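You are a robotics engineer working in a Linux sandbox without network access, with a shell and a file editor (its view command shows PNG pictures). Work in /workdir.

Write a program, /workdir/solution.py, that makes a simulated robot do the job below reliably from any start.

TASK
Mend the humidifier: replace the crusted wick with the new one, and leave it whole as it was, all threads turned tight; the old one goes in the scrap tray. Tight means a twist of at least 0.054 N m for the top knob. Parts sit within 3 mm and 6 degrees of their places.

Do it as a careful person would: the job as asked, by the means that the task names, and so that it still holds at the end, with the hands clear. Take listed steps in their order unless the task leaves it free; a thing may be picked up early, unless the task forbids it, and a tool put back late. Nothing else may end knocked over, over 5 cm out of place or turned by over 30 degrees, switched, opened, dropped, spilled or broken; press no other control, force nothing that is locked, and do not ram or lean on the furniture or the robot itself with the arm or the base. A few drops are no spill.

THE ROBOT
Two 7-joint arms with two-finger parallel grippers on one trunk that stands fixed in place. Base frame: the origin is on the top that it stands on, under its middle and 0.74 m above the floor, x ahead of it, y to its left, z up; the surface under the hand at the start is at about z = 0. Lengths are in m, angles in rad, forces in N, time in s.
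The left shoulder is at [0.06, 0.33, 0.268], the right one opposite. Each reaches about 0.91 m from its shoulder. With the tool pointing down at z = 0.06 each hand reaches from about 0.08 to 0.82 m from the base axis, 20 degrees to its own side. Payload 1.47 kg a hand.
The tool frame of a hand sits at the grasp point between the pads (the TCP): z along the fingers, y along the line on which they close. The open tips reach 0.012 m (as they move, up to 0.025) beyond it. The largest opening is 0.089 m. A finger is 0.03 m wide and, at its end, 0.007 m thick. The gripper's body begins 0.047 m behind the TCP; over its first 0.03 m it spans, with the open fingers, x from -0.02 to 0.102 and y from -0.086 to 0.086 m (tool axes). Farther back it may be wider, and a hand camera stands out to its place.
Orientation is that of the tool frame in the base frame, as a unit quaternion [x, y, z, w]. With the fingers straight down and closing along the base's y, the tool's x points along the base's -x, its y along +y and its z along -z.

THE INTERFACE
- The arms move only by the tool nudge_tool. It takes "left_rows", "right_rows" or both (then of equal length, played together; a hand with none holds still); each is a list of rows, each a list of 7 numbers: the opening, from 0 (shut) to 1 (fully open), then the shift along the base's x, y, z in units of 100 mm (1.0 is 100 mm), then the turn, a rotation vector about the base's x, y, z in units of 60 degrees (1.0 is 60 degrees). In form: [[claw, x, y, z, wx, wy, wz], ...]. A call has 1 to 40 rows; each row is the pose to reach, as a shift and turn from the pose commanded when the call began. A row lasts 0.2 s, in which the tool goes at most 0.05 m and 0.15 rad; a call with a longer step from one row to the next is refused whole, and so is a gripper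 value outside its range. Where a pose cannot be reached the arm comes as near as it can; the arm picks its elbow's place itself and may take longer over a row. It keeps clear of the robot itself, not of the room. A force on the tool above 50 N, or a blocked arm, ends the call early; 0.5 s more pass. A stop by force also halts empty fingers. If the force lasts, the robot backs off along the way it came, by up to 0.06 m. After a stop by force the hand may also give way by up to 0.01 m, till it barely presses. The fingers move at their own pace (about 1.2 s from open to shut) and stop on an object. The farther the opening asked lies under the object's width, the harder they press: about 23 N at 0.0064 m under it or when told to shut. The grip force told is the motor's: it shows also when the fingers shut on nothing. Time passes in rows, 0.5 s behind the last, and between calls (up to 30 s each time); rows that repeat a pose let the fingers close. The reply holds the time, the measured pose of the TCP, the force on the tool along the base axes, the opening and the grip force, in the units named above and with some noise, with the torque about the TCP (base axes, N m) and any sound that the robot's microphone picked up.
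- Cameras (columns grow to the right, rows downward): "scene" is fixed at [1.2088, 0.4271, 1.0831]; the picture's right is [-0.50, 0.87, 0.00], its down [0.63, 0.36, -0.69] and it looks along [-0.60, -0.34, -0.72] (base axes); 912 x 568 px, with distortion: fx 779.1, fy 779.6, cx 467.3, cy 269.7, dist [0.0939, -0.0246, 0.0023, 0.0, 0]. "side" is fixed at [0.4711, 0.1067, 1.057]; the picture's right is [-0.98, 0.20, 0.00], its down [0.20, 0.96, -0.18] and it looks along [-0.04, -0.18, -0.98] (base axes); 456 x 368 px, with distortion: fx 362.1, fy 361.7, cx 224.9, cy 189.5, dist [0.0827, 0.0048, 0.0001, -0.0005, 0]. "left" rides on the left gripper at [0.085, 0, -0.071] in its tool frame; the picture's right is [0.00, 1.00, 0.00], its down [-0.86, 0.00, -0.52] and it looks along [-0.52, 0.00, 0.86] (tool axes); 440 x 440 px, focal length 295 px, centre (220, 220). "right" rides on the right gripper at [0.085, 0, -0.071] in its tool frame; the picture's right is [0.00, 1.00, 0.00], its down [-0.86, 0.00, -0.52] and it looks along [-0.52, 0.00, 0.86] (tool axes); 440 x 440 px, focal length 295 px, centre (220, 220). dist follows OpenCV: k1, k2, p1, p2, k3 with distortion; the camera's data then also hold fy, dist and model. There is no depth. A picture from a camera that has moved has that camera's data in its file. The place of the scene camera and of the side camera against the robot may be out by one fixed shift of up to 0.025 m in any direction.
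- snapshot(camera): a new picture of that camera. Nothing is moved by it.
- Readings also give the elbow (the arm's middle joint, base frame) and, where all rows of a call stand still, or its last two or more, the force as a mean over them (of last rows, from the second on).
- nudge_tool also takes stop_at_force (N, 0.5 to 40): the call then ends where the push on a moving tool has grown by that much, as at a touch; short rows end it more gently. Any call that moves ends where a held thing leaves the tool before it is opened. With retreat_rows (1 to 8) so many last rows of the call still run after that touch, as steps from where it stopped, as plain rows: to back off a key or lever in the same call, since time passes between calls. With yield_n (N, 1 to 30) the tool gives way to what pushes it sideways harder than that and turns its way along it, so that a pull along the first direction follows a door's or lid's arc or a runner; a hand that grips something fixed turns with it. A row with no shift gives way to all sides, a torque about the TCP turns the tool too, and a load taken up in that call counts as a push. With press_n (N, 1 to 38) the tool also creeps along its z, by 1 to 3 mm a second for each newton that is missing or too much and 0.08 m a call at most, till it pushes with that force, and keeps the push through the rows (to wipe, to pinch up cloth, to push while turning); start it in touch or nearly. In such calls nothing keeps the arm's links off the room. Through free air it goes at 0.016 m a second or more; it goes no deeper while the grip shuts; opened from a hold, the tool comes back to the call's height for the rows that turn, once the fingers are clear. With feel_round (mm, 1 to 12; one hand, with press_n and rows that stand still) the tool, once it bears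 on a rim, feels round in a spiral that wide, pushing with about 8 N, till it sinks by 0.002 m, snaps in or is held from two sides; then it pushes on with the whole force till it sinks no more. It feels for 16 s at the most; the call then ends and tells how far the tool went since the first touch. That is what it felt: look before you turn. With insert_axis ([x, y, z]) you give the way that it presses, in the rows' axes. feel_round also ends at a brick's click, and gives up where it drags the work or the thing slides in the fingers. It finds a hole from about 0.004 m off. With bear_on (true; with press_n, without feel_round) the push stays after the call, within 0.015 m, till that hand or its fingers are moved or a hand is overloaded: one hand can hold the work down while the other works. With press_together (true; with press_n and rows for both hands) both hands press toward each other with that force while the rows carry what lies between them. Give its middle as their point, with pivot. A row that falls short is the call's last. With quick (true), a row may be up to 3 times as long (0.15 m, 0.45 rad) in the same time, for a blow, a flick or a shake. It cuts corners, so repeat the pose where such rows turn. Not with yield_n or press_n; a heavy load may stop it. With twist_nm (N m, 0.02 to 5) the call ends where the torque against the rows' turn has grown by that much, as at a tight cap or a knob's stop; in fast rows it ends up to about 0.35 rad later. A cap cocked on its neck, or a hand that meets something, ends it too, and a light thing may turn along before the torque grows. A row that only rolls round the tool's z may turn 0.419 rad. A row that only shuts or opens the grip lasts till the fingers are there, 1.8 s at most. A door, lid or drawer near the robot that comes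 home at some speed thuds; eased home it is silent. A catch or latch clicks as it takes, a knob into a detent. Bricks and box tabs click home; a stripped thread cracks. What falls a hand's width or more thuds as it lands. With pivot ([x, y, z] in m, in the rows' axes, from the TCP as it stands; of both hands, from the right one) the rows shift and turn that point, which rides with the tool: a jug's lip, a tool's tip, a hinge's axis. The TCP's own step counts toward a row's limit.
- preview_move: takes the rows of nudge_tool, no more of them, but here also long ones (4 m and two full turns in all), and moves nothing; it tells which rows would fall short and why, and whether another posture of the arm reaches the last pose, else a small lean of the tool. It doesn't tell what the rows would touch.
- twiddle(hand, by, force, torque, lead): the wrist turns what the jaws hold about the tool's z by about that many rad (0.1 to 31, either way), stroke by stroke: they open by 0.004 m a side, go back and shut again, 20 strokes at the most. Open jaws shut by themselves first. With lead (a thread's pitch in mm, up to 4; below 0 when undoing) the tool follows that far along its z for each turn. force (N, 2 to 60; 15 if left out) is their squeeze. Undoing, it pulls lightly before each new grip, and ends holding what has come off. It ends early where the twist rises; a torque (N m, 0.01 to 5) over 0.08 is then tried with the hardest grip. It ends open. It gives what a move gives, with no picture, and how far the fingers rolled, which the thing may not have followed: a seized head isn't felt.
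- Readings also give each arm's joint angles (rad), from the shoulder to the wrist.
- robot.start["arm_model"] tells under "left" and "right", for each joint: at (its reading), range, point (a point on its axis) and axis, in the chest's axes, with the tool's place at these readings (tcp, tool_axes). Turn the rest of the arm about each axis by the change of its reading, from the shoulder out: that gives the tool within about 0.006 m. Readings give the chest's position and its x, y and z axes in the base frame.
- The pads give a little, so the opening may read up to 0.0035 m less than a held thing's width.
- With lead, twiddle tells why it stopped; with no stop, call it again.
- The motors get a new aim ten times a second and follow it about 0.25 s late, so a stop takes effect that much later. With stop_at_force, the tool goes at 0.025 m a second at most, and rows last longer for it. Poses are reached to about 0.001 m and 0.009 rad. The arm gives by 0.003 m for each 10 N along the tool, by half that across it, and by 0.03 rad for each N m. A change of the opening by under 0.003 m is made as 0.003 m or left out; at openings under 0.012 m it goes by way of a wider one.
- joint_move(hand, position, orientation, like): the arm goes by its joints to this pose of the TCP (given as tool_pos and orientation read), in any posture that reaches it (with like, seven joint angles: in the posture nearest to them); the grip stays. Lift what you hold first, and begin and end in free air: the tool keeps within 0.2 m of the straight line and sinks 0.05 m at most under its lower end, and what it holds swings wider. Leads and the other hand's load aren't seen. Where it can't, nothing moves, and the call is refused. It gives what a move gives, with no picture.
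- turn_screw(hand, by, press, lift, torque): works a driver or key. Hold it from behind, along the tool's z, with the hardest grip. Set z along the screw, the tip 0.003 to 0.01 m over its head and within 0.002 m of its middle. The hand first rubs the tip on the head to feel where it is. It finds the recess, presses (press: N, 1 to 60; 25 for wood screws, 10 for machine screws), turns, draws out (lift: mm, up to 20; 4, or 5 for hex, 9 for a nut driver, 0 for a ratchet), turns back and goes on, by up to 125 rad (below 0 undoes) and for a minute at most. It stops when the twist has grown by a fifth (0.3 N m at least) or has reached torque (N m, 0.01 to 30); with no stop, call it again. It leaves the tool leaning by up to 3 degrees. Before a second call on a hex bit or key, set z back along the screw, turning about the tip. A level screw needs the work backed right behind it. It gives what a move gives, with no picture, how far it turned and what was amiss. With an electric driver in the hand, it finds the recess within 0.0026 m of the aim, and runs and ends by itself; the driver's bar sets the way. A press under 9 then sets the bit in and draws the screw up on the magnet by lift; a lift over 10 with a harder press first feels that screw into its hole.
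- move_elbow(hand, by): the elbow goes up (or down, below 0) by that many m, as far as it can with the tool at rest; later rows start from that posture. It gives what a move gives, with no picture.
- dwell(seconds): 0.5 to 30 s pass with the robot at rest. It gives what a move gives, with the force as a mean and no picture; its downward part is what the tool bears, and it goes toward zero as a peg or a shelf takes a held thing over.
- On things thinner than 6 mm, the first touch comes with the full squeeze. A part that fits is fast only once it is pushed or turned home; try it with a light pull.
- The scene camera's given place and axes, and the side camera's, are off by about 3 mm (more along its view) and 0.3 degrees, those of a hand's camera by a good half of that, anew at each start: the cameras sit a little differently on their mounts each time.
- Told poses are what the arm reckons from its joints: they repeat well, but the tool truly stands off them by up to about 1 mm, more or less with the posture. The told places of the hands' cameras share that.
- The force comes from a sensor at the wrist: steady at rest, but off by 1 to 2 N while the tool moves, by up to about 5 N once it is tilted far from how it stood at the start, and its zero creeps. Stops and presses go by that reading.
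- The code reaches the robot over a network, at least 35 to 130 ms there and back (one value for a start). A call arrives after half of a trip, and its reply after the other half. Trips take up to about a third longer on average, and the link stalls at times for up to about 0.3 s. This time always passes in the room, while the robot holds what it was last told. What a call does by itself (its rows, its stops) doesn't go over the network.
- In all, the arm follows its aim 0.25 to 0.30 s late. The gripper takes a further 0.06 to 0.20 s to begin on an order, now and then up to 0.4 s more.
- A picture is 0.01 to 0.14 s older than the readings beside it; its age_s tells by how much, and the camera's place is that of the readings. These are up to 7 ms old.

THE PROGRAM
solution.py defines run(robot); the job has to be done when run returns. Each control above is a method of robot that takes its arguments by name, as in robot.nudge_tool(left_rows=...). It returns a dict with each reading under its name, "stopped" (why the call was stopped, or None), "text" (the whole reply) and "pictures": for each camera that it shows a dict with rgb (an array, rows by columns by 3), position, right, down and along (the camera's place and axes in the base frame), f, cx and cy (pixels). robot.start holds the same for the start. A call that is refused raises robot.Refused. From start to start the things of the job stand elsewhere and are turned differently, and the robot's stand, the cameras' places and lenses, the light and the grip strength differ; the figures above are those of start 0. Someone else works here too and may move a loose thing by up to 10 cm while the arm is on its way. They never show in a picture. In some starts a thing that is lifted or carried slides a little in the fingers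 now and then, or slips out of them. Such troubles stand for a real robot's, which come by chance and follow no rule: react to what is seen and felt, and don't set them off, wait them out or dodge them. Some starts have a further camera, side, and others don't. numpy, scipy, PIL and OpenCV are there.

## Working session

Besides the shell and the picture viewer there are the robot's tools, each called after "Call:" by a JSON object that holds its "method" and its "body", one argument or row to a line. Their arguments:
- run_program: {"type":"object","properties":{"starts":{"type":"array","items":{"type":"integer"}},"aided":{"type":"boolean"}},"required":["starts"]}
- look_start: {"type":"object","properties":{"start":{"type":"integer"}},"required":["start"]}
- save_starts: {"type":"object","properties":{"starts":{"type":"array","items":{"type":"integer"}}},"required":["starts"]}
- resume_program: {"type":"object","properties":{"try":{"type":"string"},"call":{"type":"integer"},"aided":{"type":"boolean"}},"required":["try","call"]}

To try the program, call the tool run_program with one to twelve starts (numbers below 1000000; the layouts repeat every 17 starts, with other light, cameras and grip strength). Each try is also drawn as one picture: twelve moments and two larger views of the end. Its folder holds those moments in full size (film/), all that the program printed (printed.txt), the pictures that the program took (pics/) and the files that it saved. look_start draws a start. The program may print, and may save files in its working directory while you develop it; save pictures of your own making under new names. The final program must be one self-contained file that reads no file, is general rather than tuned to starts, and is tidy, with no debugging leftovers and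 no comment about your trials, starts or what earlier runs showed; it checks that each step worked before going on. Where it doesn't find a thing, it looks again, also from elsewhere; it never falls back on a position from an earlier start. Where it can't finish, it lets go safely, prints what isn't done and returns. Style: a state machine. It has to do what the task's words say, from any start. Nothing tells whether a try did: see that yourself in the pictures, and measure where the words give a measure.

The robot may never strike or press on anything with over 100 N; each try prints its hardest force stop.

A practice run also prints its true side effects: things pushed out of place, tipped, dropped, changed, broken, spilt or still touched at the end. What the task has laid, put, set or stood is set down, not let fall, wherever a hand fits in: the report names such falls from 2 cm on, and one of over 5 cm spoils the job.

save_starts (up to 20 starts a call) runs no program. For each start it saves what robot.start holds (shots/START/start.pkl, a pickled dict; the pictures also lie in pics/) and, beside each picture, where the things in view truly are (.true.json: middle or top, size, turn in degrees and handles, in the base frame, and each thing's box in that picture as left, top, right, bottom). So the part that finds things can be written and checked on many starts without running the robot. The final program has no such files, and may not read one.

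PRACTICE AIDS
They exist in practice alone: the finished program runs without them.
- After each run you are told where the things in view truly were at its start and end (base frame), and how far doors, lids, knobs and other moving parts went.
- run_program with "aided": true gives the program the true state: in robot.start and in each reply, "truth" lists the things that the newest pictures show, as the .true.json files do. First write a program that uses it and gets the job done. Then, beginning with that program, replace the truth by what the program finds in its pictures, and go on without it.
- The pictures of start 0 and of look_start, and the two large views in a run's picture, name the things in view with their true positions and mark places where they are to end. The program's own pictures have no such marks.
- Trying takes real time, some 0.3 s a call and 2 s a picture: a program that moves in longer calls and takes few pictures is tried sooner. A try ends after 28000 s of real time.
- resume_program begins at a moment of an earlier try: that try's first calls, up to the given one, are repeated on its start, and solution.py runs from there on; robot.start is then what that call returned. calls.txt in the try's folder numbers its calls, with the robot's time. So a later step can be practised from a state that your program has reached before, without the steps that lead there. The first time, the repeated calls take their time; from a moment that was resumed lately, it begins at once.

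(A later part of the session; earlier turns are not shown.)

View /workdir/tmp/a.png

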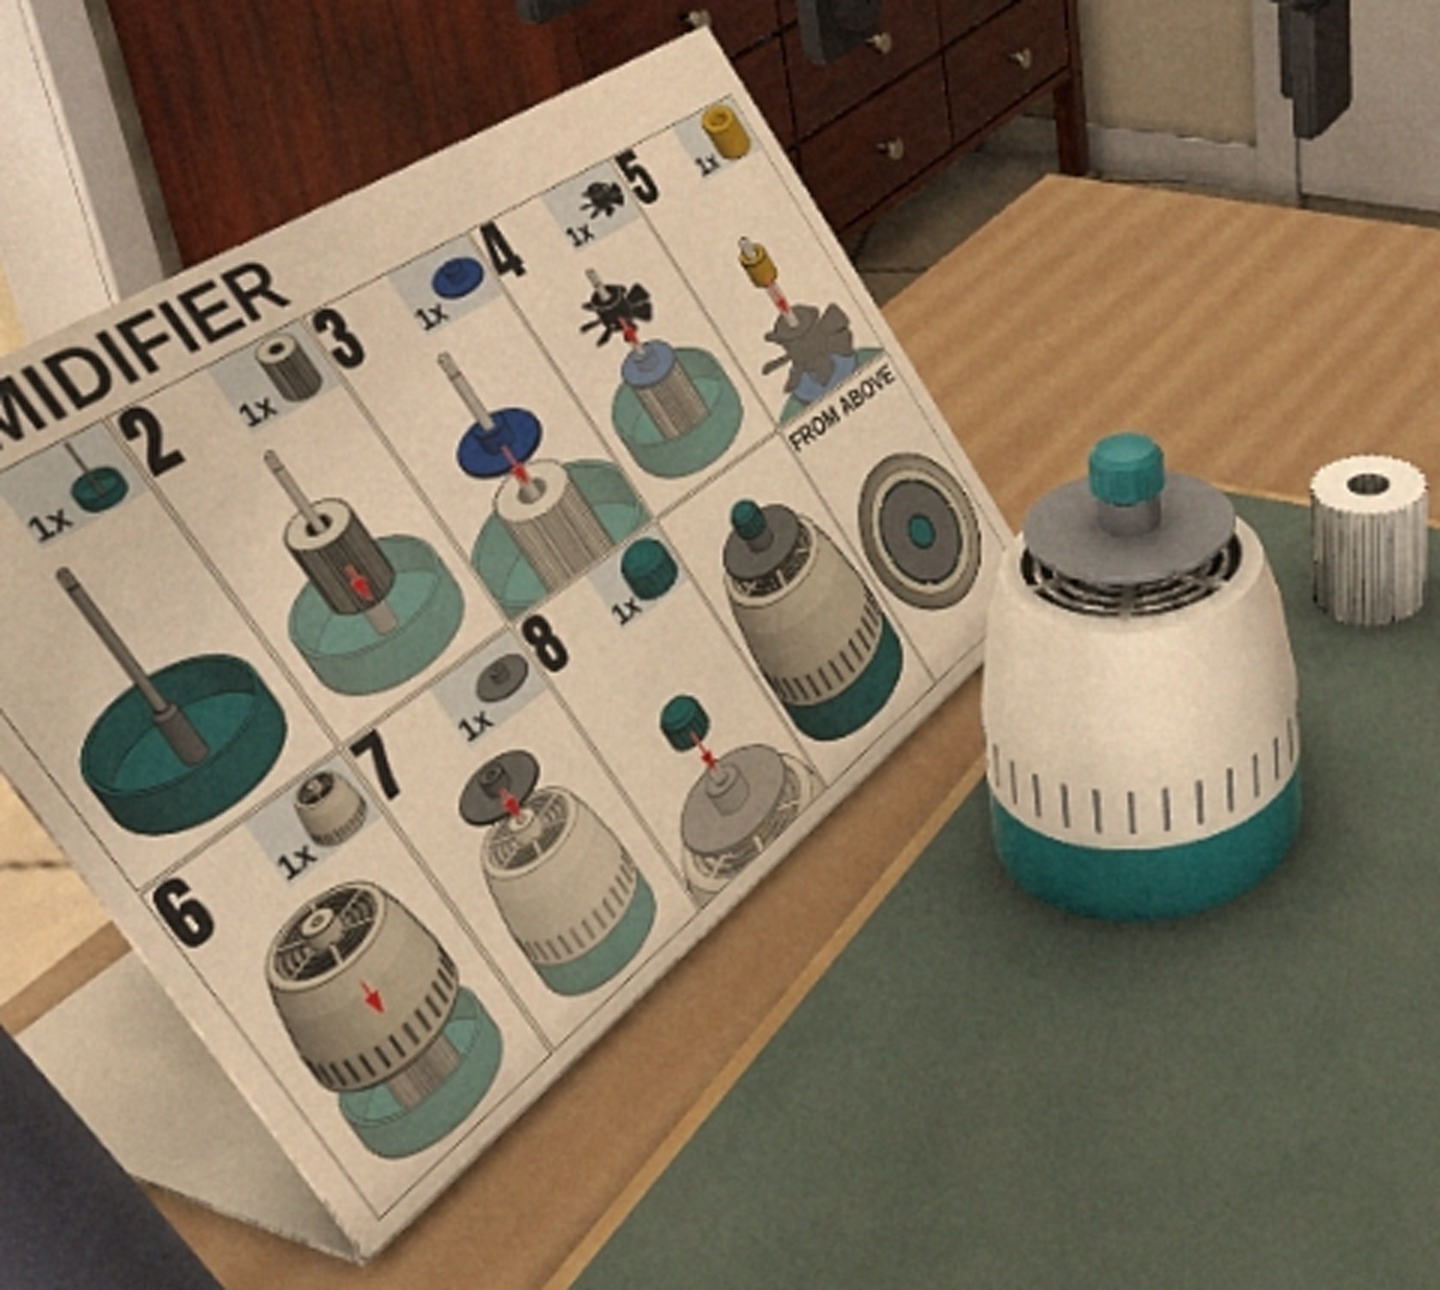

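```bash
cd /workdir; mkdir -p exp; cat > exp/lib.py <<'EOF'
import numpy as np, cv2, json, pickle
from scipy.spatial.transform import Rotation as Rot
np.set_printoptions(precision=4, suppress=True, linewidth=160)
D = np.radians
def tool_rot(az, tilt=0.0):
    z = np.array([np.sin(tilt)*np.cos(az), np.sin(tilt)*np.sin(az), -np.cos(tilt)])
    y = np.array([-np.sin(az), np.cos(az), 0.0])
    return np.column_stack([np.cross(y, z), y, z])
class Arm:
    def __init__(s, robot, side):
        s.r, s.side = robot, side
        s.take(robot.start); s.sync()
        s.claw = 1.0 if s.last[side+'_grip_force'] < 3 else 0.0
        if s.claw: s.claw = min(1.0, s.opening/0.0888)
    def take(s, rep):
        s.last = rep
        s.p = np.array(rep[s.side+'_tool_pos']); s.R = Rot.from_quat(rep[s.side+'_orientation']).as_matrix()
        s.opening = rep[s.side+'_opening']
        return rep
    def sync(s):
        s.cp, s.cR = s.p.copy(), s.R.copy()
    def rows(s, p, R, step, astep=0.14):
        d = np.array(p)-s.cp; w = Rot.from_matrix(R@s.cR.T).as_rotvec()
        n = int(max(1, np.ceil(np.linalg.norm(d)/step), np.ceil(np.linalg.norm(w)/astep)))
        return n, d, w
    def move(s, p=None, R=None, op=None, step=0.04, hold=0, **kw):
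        p = s.cp if p is None else np.array(p, float); R = s.cR if R is None else R
        if op is not None: s.claw = float(np.clip(op/0.089, 0, 1))
        n, d, w = s.rows(p, R, step)
        if n+hold > 40:
            s.move(s.cp+d/2, Rot.from_rotvec(w/2).as_matrix()@s.cR, step=step, **kw)
            if s.last['stopped']: return s.last
            return s.move(p, R, step=step, hold=hold, **kw)
        rows = [[s.claw, *(d*10*k/n).tolist(), *(w/(np.pi/3)*k/n).tolist()] for k in range(1, n+1)]
        rows += [rows[-1]]*hold
        rep = s.take(s.r.nudge_tool(**{s.side+'_rows': rows}, **kw))
        if rep['stopped'] or any(k in kw for k in ('press_n','yield_n')):
            s.sync()
        else: s.cp, s.cR = p.copy(), R.copy()
        if rep['stopped']: print('STOPPED', rep['stopped'])
        return rep
    def grip(s, op):
        return s.move(op=op)
    def show(s, tag=''):
        l = s.last; k = s.side
        print(tag, 't', l['time_s'], 'p', s.p, 'err', (s.p-s.cp)*1000, 'F', l[k+'_wrist_force'], 'T', l[k+'_wrist_torque'], 'op', s.opening, l[k+'_grip_force'], 'q', l[k+'_joint angles'])
def truth(rep, names=None):
    T = {t['name']: t for t in rep.get('truth', [])}
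    for n, t in T.items():
        if names and any(x in n for x in names): print('   ', n, t.get('centre'), t['size'], t['yaw'], t.get('tilt'), t.get('foot_top_z'))
    return T
EOF
cat > exp/e1.py <<'EOF'
def run(robot):
    L, R = Arm(robot,'left'), Arm(robot,'right')
    print([m for m in dir(robot) if not m.startswith('_')])
    T = truth(robot.start, ['knob'])
    c = np.array(T['top knob']['centre'])
    rep = R.move([0.25,-0.25,0.36]); print(rep['text']); print(rep.keys(), rep['pictures'].keys())
    L.move([c[0],c[1],0.26], tool_rot(0)); L.show()
    rep = robot.snapshot(camera='left'); print(rep['text']); print(rep.keys())
    L.move([c[0]-0.03,c[1]+0.03,0.22], tool_rot(D(-45),D(35))); L.show()
    robot.snapshot(camera='left')
    L.move([c[0]-0.06,c[1]+0.06,0.17], tool_rot(D(-45),D(50))); L.show()
    robot.snapshot(camera='left'); robot.snapshot(camera='scene')
    L.move([c[0],c[1],0.26], tool_rot(0), op=0.045); L.show()
    L.move([c[0],c[1],0.194], step=0.02); L.show()
    robot.snapshot(camera='left')
    rep = L.grip(0.0); L.show('grip'); 
    rep = robot.snapshot(camera='left'); truth(rep, ['knob','bowl'])
    for k in range(1,5):
        rep = L.move(R=tool_rot(D(20*k))); L.show('turn')
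        rep = robot.snapshot(camera='left'); truth(rep, ['knob','bowl','defl','hous'])
    rep = L.take(robot.twiddle(hand='left', by=-6.28, lead=-1.5)); print(rep['text'])
    rep = robot.snapshot(camera='left'); truth(rep, ['knob','bowl','defl','hous'])
EOF
cat exp/lib.py exp/e1.py > solution.py
```

```text
(no output)
```

Call:
{"method": "run_program", "body": {
  "starts": [0],
  "aided": true
}}

```text
start 0: the program ran to its end; ended at 44 s after 23 calls; force stops 0; side effects: none; picture: runs/002_start0/film.png
truly, at the start (base frame, m): humidifier water bowl middle [0.479, 0.002, 0.094], turned 177.0 degrees; new wick middle [0.264, -0.163, 0.039], turned 168.0 degrees; wick retainer middle [0.479, 0.002, 0.085], turned 177.0 degrees; fan cartridge middle [0.479, 0.002, 0.104], turned 177.0 degrees; humidifier housing middle [0.479, 0.002, 0.094], turned 177.0 degrees; air deflector middle [0.479, 0.002, 0.157], turned 177.0 degrees; top knob middle [0.479, 0.002, 0.176], turned 177.0 degrees; scrap top [0.283, 0.055, 0.013], turned -180.0 degrees; scrap tray middle [0.283, 0.055, 0.02], turned -180.0 degrees; humidifier project board middle [0.488, -0.029, 0.005], turned -180.0 degrees; humidifier leaflet middle [0.617, -0.32, 0.133], turned -177.0 degrees
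truly, at the end (base frame, m): humidifier water bowl middle [0.479, 0.002, 0.094], turned 178.0 degrees; new wick middle [0.264, -0.163, 0.039], turned 168.0 degrees; wick retainer middle [0.479, 0.002, 0.085], turned 178.0 degrees; fan cartridge middle [0.479, 0.002, 0.104], turned 178.0 degrees; humidifier housing middle [0.479, 0.002, 0.094], turned 178.0 degrees; air deflector middle [0.479, 0.002, 0.157], turned 178.0 degrees; top knob middle [0.479, 0.002, 0.177], turned -103.0 degrees; scrap top [0.283, 0.055, 0.013], turned -180.0 degrees; humidifier project board middle [0.488, -0.029, 0.005], turned -180.0 degrees; scrap tray middle [0.283, 0.055, 0.02], turned -180.0 degrees; humidifier leaflet middle [0.617, -0.32, 0.133], turned -177.0 degrees
0.124, 0.169] 177.0 0 [0.009, 0.178]
    humidifier housing [0.479, 0.002, 0.094] [0.124, 0.124, 0.11] 177.0 0 [0.039, 0.149]
    air deflector [0.479, 0.002, 0.157] [0.08, 0.08, 0.017] 177.0 0 [0.149, 0.166]
    top knob [0.479, 0.002, 0.176] [0.028, 0.028, 0.018] -142.0 0 [0.167, 0.185]
turn t 17.8 p [0.4793 0.0023 0.1941] err [0.3 0.3 0.1] F [-0.2, 0.0, 0.4] T [0.01, 0.01, 0.0] op 0.0279 23.1 q [1.134, 0.267, -0.52, 1.845, 0.15, 1.068, -1.536]
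    humidifier water bowl [0.479, 0.002, 0.094] [0.124, 0.124, 0.169] 177.0 0 [0.009, 0.178]
    humidifier housing [0.479, 0.002, 0.094] [0.124, 0.124, 0.11] 177.0 0 [0.039, 0.149]
    air deflector [0.479, 0.002, 0.157] [0.08, 0.08, 0.017] 177.0 0 [0.149, 0.166]
    top knob [0.479, 0.002, 0.176] [0.028, 0.028, 0.018] -123.0 0 [0.167, 0.185]
turn t 19.1 p [0.4792 0.0023 0.1941] err [0.2 0.3 0.1] F [0.1, 0.0, 0.4] T [0.01, 0.03, 0.0] op 0.0279 22.6 q [1.21, 0.281, -0.604, 1.843, 0.178, 1.072, -1.204]
    humidifier water bowl [0.479, 0.002, 0.094] [0.124, 0.124, 0.169] 177.0 0 [0.009, 0.178]
    humidifier housing [0.479, 0.002, 0.094] [0.124, 0.124, 0.11] 177.0 0 [0.039, 0.149]
    air deflector [0.479, 0.002, 0.157] [0.08, 0.08, 0.017] 177.0 0 [0.149, 0.166]
    top knob [0.479, 0.002, 0.176] [0.028, 0.028, 0.018] -103.0 0 [0.167, 0.186]
time_s: 43.7
left_tool_pos: [0.4793, 0.0028, 0.1953]
left_orientation: [0.767, 0.642, -0.003, -0.003]
left_wrist_force: [0.1, 0.1, 0.0]
left_mean force: [0.12, 0.07, 0.02]
left_wrist_torque: [-0.02, 0.02, 0.0]
left_opening: 0.042
left_grip_force: 0.1
left_joint angles: [1.304, 0.309, -0.717, 1.829, 0.23, 1.096, 1.894]
left_elbow: [0.127, 0.217, 0.535]
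right_tool_pos: [0.2502, -0.2496, 0.3598]
right_orientation: [-0.001, 1.0, -0.001, -0.002]
right_wrist_force: [0.5, 0.3, 0.3]
right_mean force: [0.5, 0.22, 0.25]
right_wrist_torque: [-0.04, 0.08, 0.0]
right_opening: 0.0888
right_grip_force: 0.0
right_joint angles: [0.887, -0.958, -0.243, 2.353, -0.199, 1.733, -2.429]
right_elbow: [-0.063, -0.5011, 0.478]
chest position: [0.0002, 0.0002, 0.2681]
chest axes: [[1.0, 0.0, 0.0], [0.0, 1.0, 0.0], [0.0, 0.0, 1.0]]
fingers rolled: -6.283
strokes: 3
    humidifier water bowl [0.479, 0.002, 0.094] [0.124, 0.124, 0.169] 178.0 0 [0.009, 0.178]
    humidifier housing [0.479, 0.002, 0.094] [0.124, 0.124, 0.11] 178.0 0 [0.039, 0.149]
    air deflector [0.479, 0.002, 0.157] [0.08, 0.08, 0.017] 178.0 0 [0.149, 0.166]
    top knob [0.479, 0.002, 0.177] [0.028, 0.028, 0.018] -103.0 0 [0.168, 0.187]
```

```bash
cd /workdir; ls runs/002_start0 runs/002_start0/*/; cat runs/002_start0/calls.txt | cut -c1-150; head -c 4500 runs/002_start0/printed.txt
cat > exp/mont.py <<'EOF'
import sys,cv2,numpy as np
# usage: mont.py out cols scale files...
out,cols,sc=sys.argv[1],int(sys.argv[2]),float(sys.argv[3]); fs=sys.argv[4:]
ims=[]
for f in fs:
    im=cv2.imread(f); im=cv2.resize(im,None,fx=sc*440/im.shape[0],fy=sc*440/im.shape[0],interpolation=cv2.INTER_CUBIC if sc>=1 else cv2.INTER_AREA)
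    cv2.putText(im,f.split('/')[-1][:-4],(3,14),0,0.5,(0,255,255),1); ims.append(im)
H=max(i.shape[0] for i in ims); W=max(i.shape[1] for i in ims)
ims=[cv2.copyMakeBorder(i,0,H-i.shape[0],0,W-i.shape[1],0) for i in ims]
while len(ims)%cols: ims.append(np.zeros_like(ims[0]))
cv2.imwrite(out,np.vstack([np.hstack(ims[i:i+cols]) for i in range(0,len(ims),cols)]))
EOF
```

```text
runs/002_start0:
calls.txt
film
film.png
pics
printed.txt
solution.py

runs/002_start0/film/:
00_0s.png
01_7s.png
02_7s.png
03_9s.png
04_9s.png
05_14s.png
06_14s.png
07_19s.png
08_19s.png
09_44s.png
10_44s.png
11_44s.png

runs/002_start0/pics/:
000_left.json
000_left.png
000_right.json
000_right.png
000_scene.json
000_scene.png
000_side.json
000_side.png
003_left.json
003_left.png
006_left.json
006_left.png
008_left.json
008_left.png
009_scene.json
009_scene.png
012_left.json
012_left.png
015_left.json
015_left.png
017_left.json
017_left.png
019_left.json
019_left.png
021_left.json
021_left.png
024_left.json
024_left.png
027_left.json
027_left.png
1 1.6 s nudge_tool
2 4.2 s nudge_tool
3 4.3 s snapshot
4 7.3 s nudge_tool
5 7.3 s snapshot
6 8.6 s nudge_tool
7 8.7 s snapshot
8 8.8 s snapshot
9 11.2 s nudge_tool
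10 12.6 s nudge_tool
11 12.7 s snapshot
12 13.9 s nudge_tool
13 14.0 s snapshot
14 15.2 s nudge_tool
15 15.3 s snapshot
16 16.5 s nudge_tool
17 16.6 s snapshot
18 17.8 s nudge_tool
19 17.9 s snapshot
20 19.1 s nudge_tool
21 19.2 s snapshot
22 43.7 s twiddle
23 43.8 s snapshot
['Refused', 'start']
    top knob [0.479, 0.002, 0.176] [0.028, 0.028, 0.018] 177.0 0 [0.167, 0.185]
time_s: 1.6
left_tool_pos: [0.3626, 0.1473, 0.3553]
left_orientation: [0.001, 1.0, 0.0, 0.0]
left_wrist_force: [0.1, 0.0, -0.1]
left_wrist_torque: [0.0, 0.01, 0.0]
left_opening: 0.0888
left_grip_force: 0.1
left_joint angles: [1.23, -0.499, -0.515, 2.075, -0.239, 1.511, -2.358]
left_elbow: [0.0511, 0.433, 0.547]
right_tool_pos: [0.2497, -0.2503, 0.3597]
right_orientation: [-0.001, 1.0, 0.0, 0.0]
right_wrist_force: [0.1, 0.4, -0.4]
right_wrist_torque: [-0.06, 0.03, 0.01]
right_opening: 0.0888
right_grip_force: 0.2
right_joint angles: [0.887, -0.963, -0.241, 2.356, -0.201, 1.731, -2.429]
right_elbow: [-0.0641, -0.502, 0.477]
right joints allow a turn about the tool's z of: [5.236, -2.443]
chest position: [0.0002, 0.0002, 0.2681]
chest axes: [[1.0, -0.0001, 0.0], [0.0001, 1.0, 0.0], [0.0, 0.0, 1.0]]
dict_keys(['stopped', 'text', 'time_s', 'left_tool_pos', 'left_orientation', 'left_wrist_force', 'left_wrist_torque', 'left_opening', 'left_grip_force', 'left_joint angles', 'left_elbow', 'right_tool_pos', 'right_orientation', 'right_wrist_force', 'right_wrist_torque', 'right_opening', 'right_grip_force', 'right_joint angles', 'right_elbow', "right joints allow a turn about the tool's z of", 'chest position', 'chest axes', 'truth', 'pictures']) dict_keys([])
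 t 4.2 p [0.4794 0.0028 0.2607] err [0.4 0.8 0.7] F [0.1, 0.0, -0.1] T [0.0, 0.02, 0.0] op 0.0888 0.1 q [1.227, 0.229, -0.63, 1.712, 0.141, 1.246, -2.58]
taken
dict_keys(['stopped', 'text', 'taken', 'truth', 'pictures'])
 t 7.3 p [0.4493 0.0328 0.2194] err [ 0.3  0.8 -0.6] F [0.1, -0.1, -0.6] T [0.0, -0.02, 0.0] op 0.0888 0.0 q [1.381, -0.288, -0.787, 2.553, -0.349, 0.204, -3.058]
 t 8.6 p [0.4191 0.062  0.1703] err [0.1 0.  0.3] F [-0.2, -0.5, -0.1] T [0.02, -0.07, 0.05] op 0.0888 0.0 q [0.899, -0.099, -0.473, 2.868, -0.497, -0.522, -2.971]
 t 11.2 p [0.4785 0.0022 0.2601] err [-0.5  0.2  0.1] F [0.0, 0.0, 0.0] T [-0.01, 0.0, 0.0] op 0.0453 0.1 q [1.091, 0.208, -0.475, 1.717, 0.099, 1.237, -2.55]
 t 12.6 p [0.4793 0.0026 0.1936] err [ 0.3  0.6 -0.4] F [0.3, -0.1, 0.0] T [0.01, 0.04, 0.0] op 0.0453 0.1 q [1.068, 0.257, -0.445, 1.848, 0.124, 1.061, -2.567]
grip t 13.9 p [0.4793 0.0021 0.1939] err [ 0.3  0.1 -0.1] F [0.6, -1.4, 0.2] T [-0.03, 0.04, 0.0] op 0.0279 22.6 q [1.07, 0.255, -0.445, 1.848, 0.126, 1.059, -2.567]
    humidifier water bowl [0.479, 0.002, 0.094] [0.124, 0.124, 0.169] 177.0 0 [0.009, 0.178]
    top knob [0.479, 0.002, 0.176] [0.028, 0.028, 0.018] 177.0 0 [0.167, 0.185]
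turn t 15.2 p [0.4794 0.0022 0.1939] err [ 0.4  0.2 -0.1] F [-0.2, -0.3, 0.1] T [-0.01, 0.01, -0.01] op 0.0279 23.5 q [1.089, 0.262, -0.469, 1.845, 0.134, 1.066, -2.222]
    humidifier water bowl [0.479, 0.002, 0.094] [0.124, 0.124, 0.169] 177.0 0 [0.009, 0.178]
    humidifier housing [0.479, 0.002, 0.094] [0.124, 0.124, 0.11] 177.0 0 [0.039, 0.149]
    air deflector [0.479, 0.002, 0.157] [0.08, 0.08, 0.017] 177.0 0 [0.149, 0.166]
    top knob [0.479, 0.002, 0.176] [0.028, 0.028, 0.018] -163.0 0 [0.167, 0.185]
turn t 16.5 p [0.4793 0.0022 0.194 ] err [0.3 0.2 0. ] F [0.3, 0.0, 0.3] T [0.0, 0.06, 0.0] op 0.0279 23.1 q [1.112, 0.264, -0.494, 1.845, 0.141, 1.066, -1.878]
    humidifier water bowl [0.479, 0.002, 0.094] [0.124, 0.124, 0.169] 177.0 0 [0.009, 0.178]
    humidifier housing [0.479, 0.002, 0.094] [0.124, 0.124, 0.11] 177.0 0 [0.039, 0.149]
    air deflector [0.479, 0.002, 0.157] [0.08, 0.08, 0.017] 177.0 0 [0.149, 0.166]
    top knob [0.479, 0.002, 0.176] [0.028, 0.028, 0.018] -142.0 0 [0.167, 0.185]
turn t 17.8 p [0.4793 0.0023 0.1941] err [0.3 0.3 0.1] F [-0.2, 0.0, 0.4] T [0.01, 0.01, 0.0] op 0.0279 23.1 q [1.134, 0.267, -0.52, 1.845, 0.15, 1.068, -1.536]
    humidifier water bowl [0.479, 0.002, 0.094] [0.124, 0.124, 0.169] 177.0 0 [0.009, 0.178]
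    humidifier housing [0.479, 0.002, 0.094] [0.124, 0.124, 0.11] 177.0 0 [0.039, 0.149]
    air deflector [0.479, 0.002, 0.157] [0.08, 0.08, 0.017] 177.0 0 [0.149, 0.166]
    top knob [0.479, 0.002, 0.176] [0.028, 0.028, 0.018] -123.0 0 [0.167, 0.185]
turn t 19.1 p [0.4792 0.0023 0.1941] err [0.2 0.3 0.1] F [0.1, 0.0, 0.4] T [0.01, 0.03, 0.0] op 0.0279 22.6 q [1.21, 0.281, -0.604, 1.843, 0.178, 1.072, -1.204]
    humidifier water bowl [0.479, 0.002, 0.094] [0.124, 0.124, 0.169] 177.0 0 [0.009, 0.178]
    humidifier housing [0.479, 0.002, 0.094] [0.124, 0.124, 0.11] 177.0 0 [0.039, 0.149]
    air deflector [0.479, 0.002, 0.157] [0.08, 0.
```

```bash
cd /workdir; P=runs/002_start0/pics; python3 exp/mont.py tmp/a.png 2 1.5 $P/003_left.png $P/006_left.png $P/008_left.png $P/015_left.png;  python3 -c "
import cv2
im=cv2.imread('$P/009_scene.png')[50:400,350:750]
cv2.imwrite('tmp/b.png',cv2.resize(im,None,fx=2.5,fy=2.5,interpolation=cv2.INTER_CUBIC))"
```

```text
(no output)
```

View /workdir/tmp/a.png

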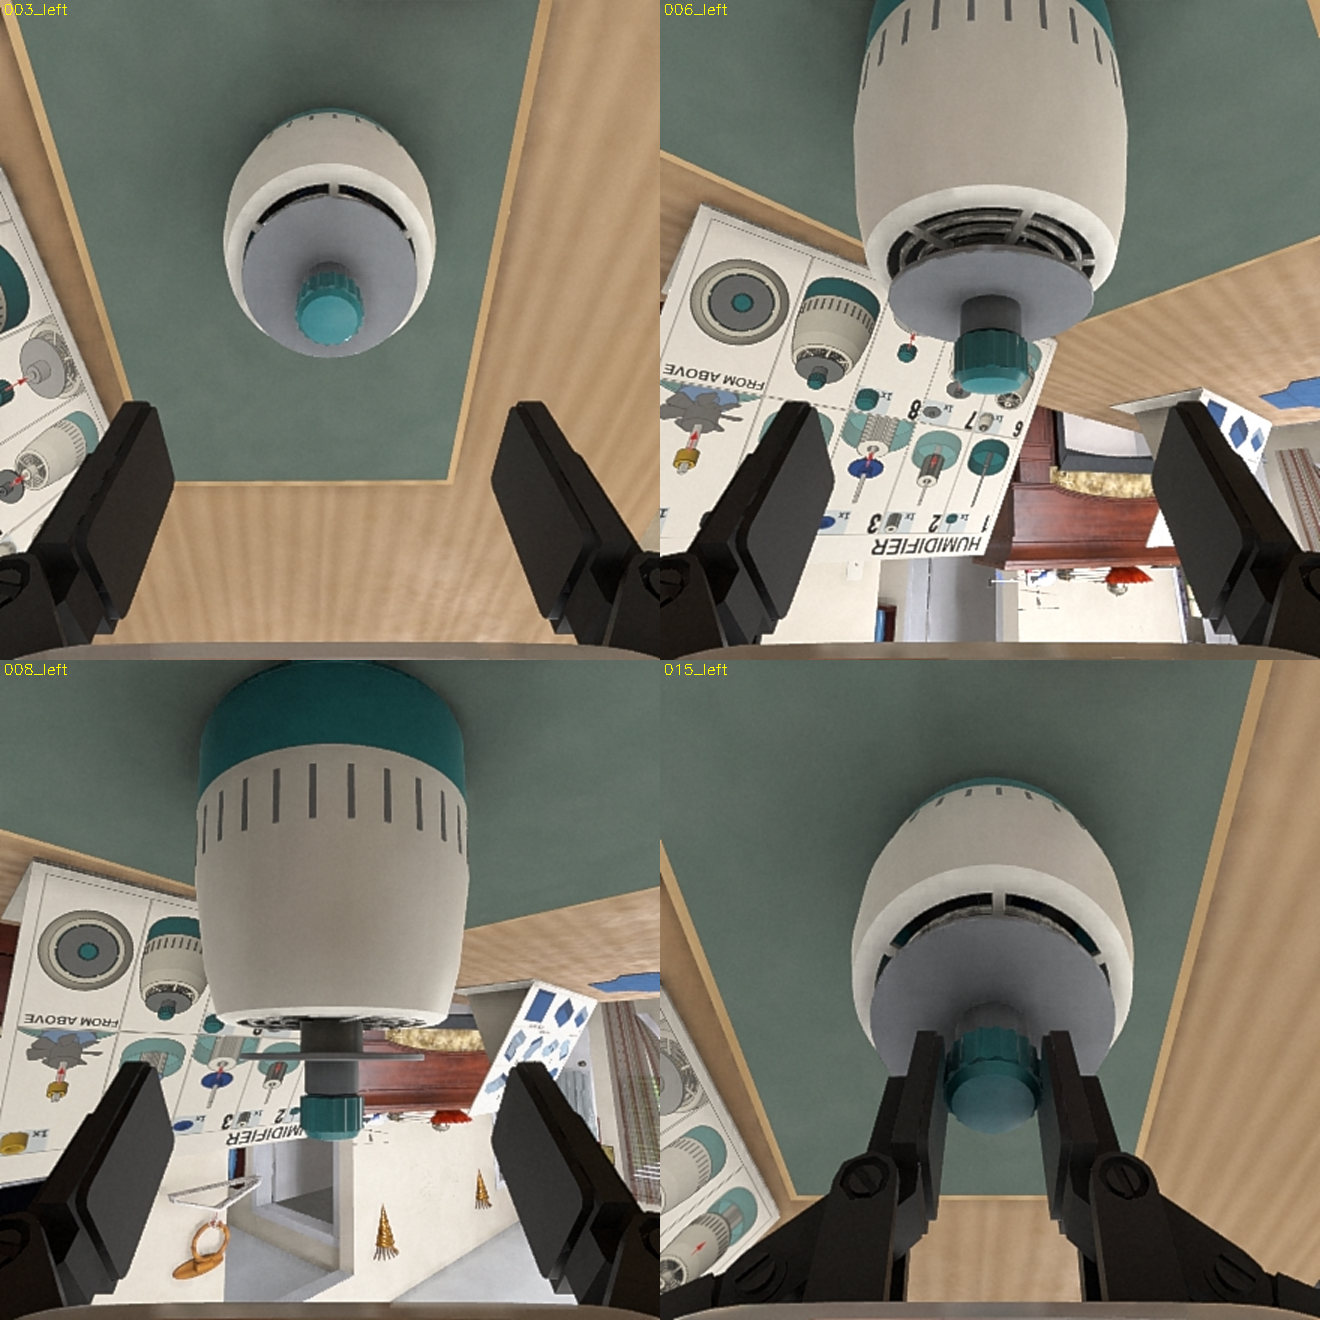

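View /workdir/tmp/b.png

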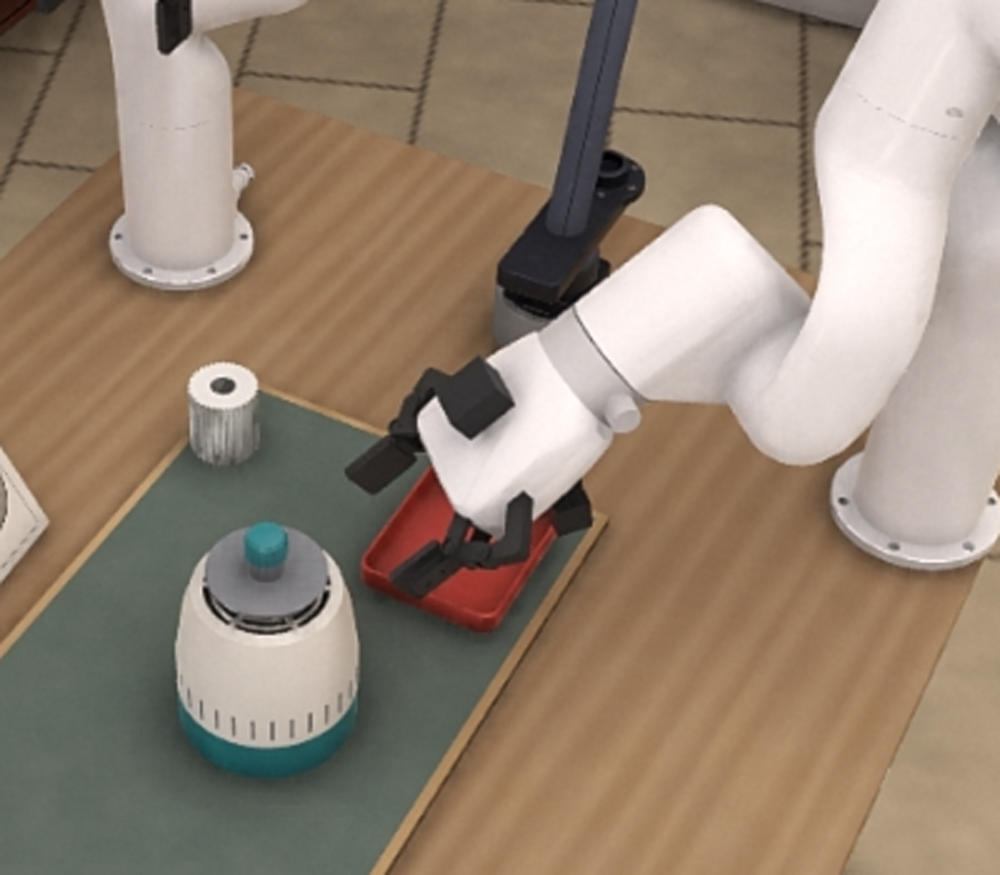

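```bash
cd /workdir; cat >> exp/lib.py <<'EOF'
CAM_P = np.array([0.085,0,-0.071]); CAM_A = np.array([-0.5145,0,0.8575])
def look(arm, target, az, elev, dist):
    """hand camera looks at target, heading az, elev below the horizon"""
    R = tool_rot(az, np.pi/2-elev-np.arctan2(0.5145,0.8575))
    return np.array(target)-R@CAM_A*dist-R@CAM_P, R
EOF
cat > exp/e2.py <<'EOF'
def park(L, xy, z, R=None):
    L.move([xy[0],xy[1],L.cp[2]], R, step=0.03)
    L.move([xy[0],xy[1],z+0.008], step=0.025)
    L.move([xy[0],xy[1],z-0.008], step=0.002, stop_at_force=2.0); L.show('down')
def run(robot):
    L, R = Arm(robot,'left'), Arm(robot,'right')
    c = np.array([0.479,0.002])
    for k in range(4):
        rep = L.take(robot.twiddle(hand='left', by=-6.28, lead=-1.25)); print(rep['text'].split('chest axes')[1][60:]); L.show()
        rep = robot.snapshot(camera='left'); truth(rep, ['knob','bowl'])
        if L.opening<0.03: break
    L.sync(); L.claw=0
    if L.opening>0.03: return
    rep = L.move(L.cp+[0,0,0.03], step=0.005); print(rep['text'])
    rep = robot.snapshot(camera='left'); truth(rep, ['knob','bowl'])
EOF
cat exp/lib.py exp/e2.py > solution.py
```

```text
(no output)
```

Call:
{"method": "resume_program", "body": {
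  "try": "002_start0",
  "call": 22,
  "aided": true
}}

```text
start 0: the program ran to its end; ended at 179 s after 8 calls; force stops 0; side effects: none; picture: runs/003_start0/film.png
truly, at the start (base frame, m): humidifier water bowl middle [0.479, 0.002, 0.094], turned 177.0 degrees; new wick middle [0.264, -0.163, 0.039], turned 168.0 degrees; wick retainer middle [0.479, 0.002, 0.085], turned 177.0 degrees; fan cartridge middle [0.479, 0.002, 0.104], turned 177.0 degrees; humidifier housing middle [0.479, 0.002, 0.094], turned 177.0 degrees; air deflector middle [0.479, 0.002, 0.157], turned 177.0 degrees; top knob middle [0.479, 0.002, 0.176], turned 177.0 degrees; scrap top [0.283, 0.055, 0.013], turned -180.0 degrees; scrap tray middle [0.283, 0.055, 0.02], turned -180.0 degrees; humidifier project board middle [0.488, -0.029, 0.005], turned -180.0 degrees; humidifier leaflet middle [0.617, -0.32, 0.133], turned -177.0 degrees
truly, at the end (base frame, m): humidifier water bowl middle [0.48, 0.002, 0.094], turned 178.0 degrees; new wick middle [0.264, -0.163, 0.039], turned 168.0 degrees; wick retainer middle [0.48, 0.002, 0.085], turned 178.0 degrees; fan cartridge middle [0.479, 0.002, 0.104], turned 178.0 degrees; humidifier housing middle [0.48, 0.002, 0.094], turned 178.0 degrees; air deflector middle [0.48, 0.002, 0.157], turned 178.0 degrees; top knob middle [0.48, 0.002, 0.182], turned -107.0 degrees; scrap top [0.283, 0.055, 0.013], turned -180.0 degrees; humidifier project board middle [0.488, -0.029, 0.005], turned -180.0 degrees; scrap tray middle [0.283, 0.055, 0.02], turned -180.0 degrees; humidifier leaflet middle [0.617, -0.32, 0.133], turned -177.0 degrees
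s rolled: -6.283
strokes: 3
 t 77.6 p [0.4794 0.0022 0.1966] err [-0.1 -0.4  1.3] F [0.1, -0.1, 0.3] T [0.01, 0.01, 0.0] op 0.042 0.0 q [1.141, 0.274, -0.534, 1.827, 0.166, 1.089, 1.93]
    humidifier water bowl [0.479, 0.002, 0.094] [0.124, 0.124, 0.169] 177.0 0 [0.009, 0.178]
    top knob [0.479, 0.002, 0.179] [0.028, 0.028, 0.018] -104.0 0 [0.169, 0.188]
s rolled: -6.283
strokes: 3
 t 111.4 p [0.4794 0.0023 0.1975] err [-0.1 -0.3  2.2] F [0.2, -0.1, -0.1] T [0.01, 0.03, 0.0] op 0.042 0.0 q [1.143, 0.269, -0.534, 1.834, 0.162, 1.082, 1.932]
    humidifier water bowl [0.479, 0.002, 0.094] [0.124, 0.124, 0.169] 178.0 0 [0.009, 0.178]
    top knob [0.479, 0.002, 0.18] [0.028, 0.028, 0.018] -105.0 0 [0.171, 0.189]
s rolled: -6.283
strokes: 3
 t 144.8 p [0.4792 0.002  0.1981] err [-0.3 -0.6  2.8] F [-0.1, -0.2, -0.1] T [0.03, -0.02, 0.0] op 0.042 0.1 q [1.143, 0.265, -0.532, 1.838, 0.162, 1.079, 1.932]
    humidifier water bowl [0.479, 0.002, 0.094] [0.124, 0.124, 0.169] 178.0 0 [0.009, 0.178]
    top knob [0.479, 0.002, 0.181] [0.028, 0.028, 0.018] -106.0 0 [0.172, 0.19]
s rolled: -6.283
strokes: 3
 t 178.8 p [0.4794 0.0024 0.1996] err [-0.1 -0.2  4.3] F [0.1, -0.3, -0.1] T [0.04, 0.02, 0.0] op 0.042 0.1 q [1.145, 0.257, -0.534, 1.845, 0.157, 1.072, 1.93]
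    humidifier water bowl [0.48, 0.002, 0.094] [0.124, 0.124, 0.169] 178.0 0 [0.009, 0.178]
    top knob [0.48, 0.002, 0.182] [0.028, 0.028, 0.018] -107.0 0 [0.173, 0.192]
```

```bash
cd /workdir; tail -4 runs/003_start0/calls.txt; cat > exp/e2.py <<'EOF'
def run(robot):
    L, R = Arm(robot,'left'), Arm(robot,'right')
    c = np.array([0.479,0.002])
    for k in range(2):
        rep = L.take(robot.twiddle(hand='left', by=-20, lead=-1.25)); print(rep['text'].split('chest axes')[1][55:], rep['stopped']); L.show()
        rep = robot.snapshot(camera='left'); truth(rep, ['knob','bowl'])
        if L.opening<0.03: break
    L.sync(); L.claw=0
    if L.opening>0.03: return
    rep = L.move(L.cp+[0,0,0.03], step=0.005); L.show()
    rep = robot.snapshot(camera='left'); truth(rep, ['knob','bowl'])
EOF
cat exp/lib.py exp/e2.py > solution.py
```

```text
27 144.8 s twiddle
28 144.9 s snapshot
29 178.8 s twiddle
30 178.9 s snapshot
```

Call:
{"method": "resume_program", "body": {
  "try": "003_start0",
  "call": 29,
  "aided": true
}}

```text
start 0: the program ran to its end; ended at 213 s after 4 calls; force stops 0; side effects: hu knob is still touched; picture: runs/004_start0/film.png
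truly, at the start (base frame, m): humidifier water bowl middle [0.479, 0.002, 0.094], turned 177.0 degrees; new wick middle [0.264, -0.163, 0.039], turned 168.0 degrees; wick retainer middle [0.479, 0.002, 0.085], turned 177.0 degrees; fan cartridge middle [0.479, 0.002, 0.104], turned 177.0 degrees; humidifier housing middle [0.479, 0.002, 0.094], turned 177.0 degrees; air deflector middle [0.479, 0.002, 0.157], turned 177.0 degrees; top knob middle [0.479, 0.002, 0.176], turned 177.0 degrees; scrap top [0.283, 0.055, 0.013], turned -180.0 degrees; scrap tray middle [0.283, 0.055, 0.02], turned -180.0 degrees; humidifier project board middle [0.488, -0.029, 0.005], turned -180.0 degrees; humidifier leaflet middle [0.617, -0.32, 0.133], turned -177.0 degrees
truly, at the end (base frame, m): humidifier water bowl middle [0.48, 0.002, 0.094], turned 178.0 degrees; new wick middle [0.264, -0.163, 0.039], turned 168.0 degrees; wick retainer middle [0.48, 0.002, 0.085], turned 178.0 degrees; fan cartridge middle [0.479, 0.003, 0.104], turned 178.0 degrees; humidifier housing middle [0.48, 0.002, 0.094], turned 178.0 degrees; air deflector middle [0.48, 0.002, 0.157], turned 178.0 degrees; top knob middle [0.479, 0.003, 0.219], turned -45.0 degrees; scrap top [0.283, 0.055, 0.013], turned -180.0 degrees; humidifier project board middle [0.488, -0.029, 0.005], turned -180.0 degrees; scrap tray middle [0.283, 0.055, 0.02], turned -180.0 degrees; humidifier leaflet middle [0.617, -0.32, 0.133], turned -177.0 degrees
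ingers rolled: -7.505
strokes: 3
stopped: it has come off its thread and is still held it has come off its thread and is still held
 t 211.2 p [0.479  0.0028 0.2062] err [-0.4  0.3  6.8] F [-0.1, -0.1, -0.2] T [0.02, -0.01, 0.0] op 0.0276 22.7 q [1.25, 0.26, -0.651, 1.841, 0.187, 1.084, 3.023]
    humidifier water bowl [0.48, 0.002, 0.094] [0.124, 0.124, 0.169] 178.0 0 [0.009, 0.178]
    top knob [0.479, 0.003, 0.189] [0.028, 0.028, 0.018] -45.0 1 [0.179, 0.199]
 t 213.1 p [0.479  0.0031 0.236 ] err [ 0.   0.3 -0.2] F [0.1, -0.2, 0.0] T [0.02, 0.01, 0.0] op 0.0276 23.1 q [1.251, 0.232, -0.653, 1.785, 0.162, 1.159, 3.04]
    humidifier water bowl [0.48, 0.002, 0.094] [0.124, 0.124, 0.169] 178.0 0 [0.009, 0.178]
    top knob [0.479, 0.003, 0.219] [0.028, 0.028, 0.018] -45.0 1 [0.209, 0.228]
```

```bash
cat /workdir/runs/004_start0/calls.txt | tail -8
```

```text
26 111.5 s snapshot
27 144.8 s twiddle
28 144.9 s snapshot
29 178.8 s twiddle
30 211.2 s twiddle
31 211.2 s snapshot
32 213.1 s nudge_tool
33 213.2 s snapshot
```

```bash
cd /workdir
cat >> exp/lib.py <<'EOF'
def park(L, xy, z, R=None, op=0.05):
    L.move([xy[0],xy[1],L.cp[2]], R, step=0.04)
    L.move([xy[0],xy[1],z+0.006], step=0.04)
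    L.move([xy[0],xy[1],z-0.006], step=0.002, stop_at_force=2.5); L.show('down')
    L.move(op=op)
EOF
cat > exp/e3.py <<'EOF'
def run(robot):
    L, R = Arm(robot,'left'), Arm(robot,'right')
    c = np.array([0.4797,0.002])
    L.show()
    n=8
    rep = L.take(robot.nudge_tool(left_rows=[[0,0,0,0,0,0,-0.39*k] for k in range(1,12)])); L.sync(); L.show()
    az = np.arctan2(-L.R[0,1], L.R[1,1]); print('az', np.degrees(az))
    L.move([0.5,0.12,0.25], tool_rot(D(-45))); L.show()
    R.move(*look(R,[0.5,0.12,0.32],D(45),0,0.28)); R.show()
    robot.snapshot(camera='right'); robot.snapshot(camera='left')
    R.move([0.25,-0.25,0.36], tool_rot(0))
    L.move([0.60,0.09,0.25], tool_rot(0))
    park(L,[0.60,0.09],0.009+0.027)
    L.move(L.cp+[0,0,0.04]); truth(robot.snapshot(camera='left'),['knob'])
    L.move(L.cp+[0,0,0.16]); L.move([*c,0.22]); robot.snapshot(camera='left')
    L.move([*c,0.179],step=0.02); L.grip(0); L.show('defl'); robot.snapshot(camera='left')
    L.move([*c,0.22],step=0.015); L.show(); truth(robot.snapshot(camera='left'),['defl','bowl'])
    park(L,[0.68,0.05],0.009+0.03)
    L.move(L.cp+[0,0,0.04]); truth(robot.snapshot(camera='left'),['defl'])
    L.move(L.cp+[0,0,0.16]); L.move([*c,0.22]); robot.snapshot(camera='left')
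    L.move([*c,0.1615],step=0.02); L.grip(0); L.show('hous'); robot.snapshot(camera='left')
    L.move([*c,0.19],step=0.01); L.show(); truth(robot.snapshot(camera='left'),['hous','bowl'])
    L.move([*c,0.315],step=0.02); L.show(); truth(robot.snapshot(camera='left'),['hous','bowl'])
    park(L,[0.62,0.25],0.1615-0.039)
    L.move(L.cp+[0,0,0.04]); truth(robot.snapshot(camera='left'),['hous'])
    L.move(L.cp+[0,0,0.08]); L.move([*c,0.22],op=0.089); robot.snapshot(camera='left')
    for az,el,d in ((-40,25,0.2),(-60,5,0.19)):
        L.move(*look(L,[*c,0.11],D(az),D(el),d)); L.show(); truth(robot.snapshot(camera='left'),[''])
EOF
cat exp/lib.py exp/e3.py > solution.py
```

```text
(no output)
```

Call:
{"method": "resume_program", "body": {
  "try": "004_start0",
  "call": 32,
  "aided": true
}}

```text
start 0: the program ran to its end; ended at 275 s after 50 calls; force stops 0; side effects: none; picture: runs/005_start0/film.png
truly, at the start (base frame, m): humidifier water bowl middle [0.479, 0.002, 0.094], turned 177.0 degrees; new wick middle [0.264, -0.163, 0.039], turned 168.0 degrees; wick retainer middle [0.479, 0.002, 0.085], turned 177.0 degrees; fan cartridge middle [0.479, 0.002, 0.104], turned 177.0 degrees; humidifier housing middle [0.479, 0.002, 0.094], turned 177.0 degrees; air deflector middle [0.479, 0.002, 0.157], turned 177.0 degrees; top knob middle [0.479, 0.002, 0.176], turned 177.0 degrees; scrap top [0.283, 0.055, 0.013], turned -180.0 degrees; scrap tray middle [0.283, 0.055, 0.02], turned -180.0 degrees; humidifier project board middle [0.488, -0.029, 0.005], turned -180.0 degrees; humidifier leaflet middle [0.617, -0.32, 0.133], turned -177.0 degrees
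truly, at the end (base frame, m): humidifier water bowl middle [0.48, 0.002, 0.094], turned 178.0 degrees; new wick middle [0.264, -0.163, 0.039], turned 168.0 degrees; wick retainer middle [0.48, 0.002, 0.085], turned 178.0 degrees; fan cartridge middle [0.479, 0.003, 0.104], turned 178.0 degrees; fan spacer middle [0.48, 0.002, 0.124], turned 178.0 degrees; humidifier housing middle [0.62, 0.25, 0.055], turned 178.0 degrees; air deflector middle [0.68, 0.051, 0.018], turned 178.0 degrees; top knob middle [0.6, 0.09, 0.018], turned -8.0 degrees; crusted wick middle [0.48, 0.002, 0.047], turned 178.0 degrees; scrap top [0.283, 0.055, 0.013], turned -180.0 degrees; humidifier project board middle [0.488, -0.029, 0.005], turned -180.0 degrees; scrap tray middle [0.283, 0.055, 0.02], turned -180.0 degrees; humidifier leaflet middle [0.617, -0.32, 0.133], turned -177.0 degrees
 0.055] [0.124, 0.124, 0.11] 178.0 0 [0.0, 0.11]
 t 273.0 p [0.4248 0.0486 0.1837] err [-0.4457  0.9074  0.4362] F [0.0, -0.4, 0.0] T [0.04, -0.03, 0.01] op 0.0888 0.1 q [-1.077, 1.236, 1.845, 2.552, -1.642, 1.049, -2.19]
    humidifier water bowl [0.48, 0.002, 0.094] [0.124, 0.124, 0.169] 178.0 0 [0.009, 0.178]
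    new wick [0.264, -0.163, 0.039] [0.054, 0.054, 0.06] 168.0 0 [0.009, 0.069]
    wick retainer [0.48, 0.002, 0.085] [0.058, 0.058, 0.015] 178.0 0 [0.077, 0.092]
    fan cartridge [0.479, 0.003, 0.104] [0.076, 0.078, 0.024] 178.0 0 [0.092, 0.116]
    fan spacer [0.48, 0.002, 0.124] [0.02, 0.02, 0.016] 178.0 0 [0.116, 0.132]
    humidifier housing [0.62, 0.25, 0.055] [0.124, 0.124, 0.11] 178.0 0 [0.0, 0.11]
    air deflector [0.68, 0.051, 0.018] [0.08, 0.08, 0.017] 178.0 0 [0.009, 0.026]
    top knob [0.6, 0.09, 0.018] [0.028, 0.028, 0.018] -8.0 0 [0.009, 0.028]
    crusted wick [0.48, 0.002, 0.047] [0.054, 0.054, 0.06] 178.0 0 [0.017, 0.077]
    scrap None [0.124, 0.104] -180.0 None None
    humidifier project board [0.488, -0.029, 0.005] [0.6, 0.33, 0.009] -180.0 0 [0.0, 0.009]
    scrap tray [0.283, 0.055, 0.02] [0.13, 0.11, 0.022] -180.0 0 [0.009, 0.031]
    humidifier leaflet [0.617, -0.32, 0.133] [0.42, 0.193, 0.265] -177.0 0 [0.0, 0.265]
 t 274.5 p [0.4381 0.0736 0.1544] err [-0.6531  0.678   0.7386] F [0.2, -0.3, -0.1] T [0.01, -0.02, -0.01] op 0.0888 0.1 q [-1.34, 1.496, 1.48, 2.628, -1.983, 0.562, -2.688]
    humidifier water bowl [0.48, 0.002, 0.094] [0.124, 0.124, 0.169] 178.0 0 [0.009, 0.178]
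    new wick [0.264, -0.163, 0.039] [0.054, 0.054, 0.06] 168.0 0 [0.009, 0.069]
    wick retainer [0.48, 0.002, 0.085] [0.058, 0.058, 0.015] 178.0 0 [0.077, 0.092]
    fan cartridge [0.479, 0.003, 0.104] [0.076, 0.078, 0.024] 178.0 0 [0.092, 0.116]
    fan spacer [0.48, 0.002, 0.124] [0.02, 0.02, 0.016] 178.0 0 [0.116, 0.132]
    humidifier housing [0.62, 0.25, 0.055] [0.124, 0.124, 0.11] 178.0 0 [0.0, 0.11]
    air deflector [0.68, 0.051, 0.018] [0.08, 0.08, 0.017] 178.0 0 [0.009, 0.026]
    top knob [0.6, 0.09, 0.018] [0.028, 0.028, 0.018] -8.0 0 [0.009, 0.028]
    crusted wick [0.48, 0.002, 0.047] [0.054, 0.054, 0.06] 178.0 0 [0.017, 0.077]
    scrap None [0.124, 0.104] -180.0 None None
    humidifier project board [0.488, -0.029, 0.005] [0.6, 0.33, 0.009] -180.0 0 [0.0, 0.009]
    scrap tray [0.283, 0.055, 0.02] [0.13, 0.11, 0.022] -180.0 0 [0.009, 0.031]
    humidifier leaflet [0.617, -0.32, 0.133] [0.42, 0.193, 0.265] -177.0 0 [0.0, 0.265]
```

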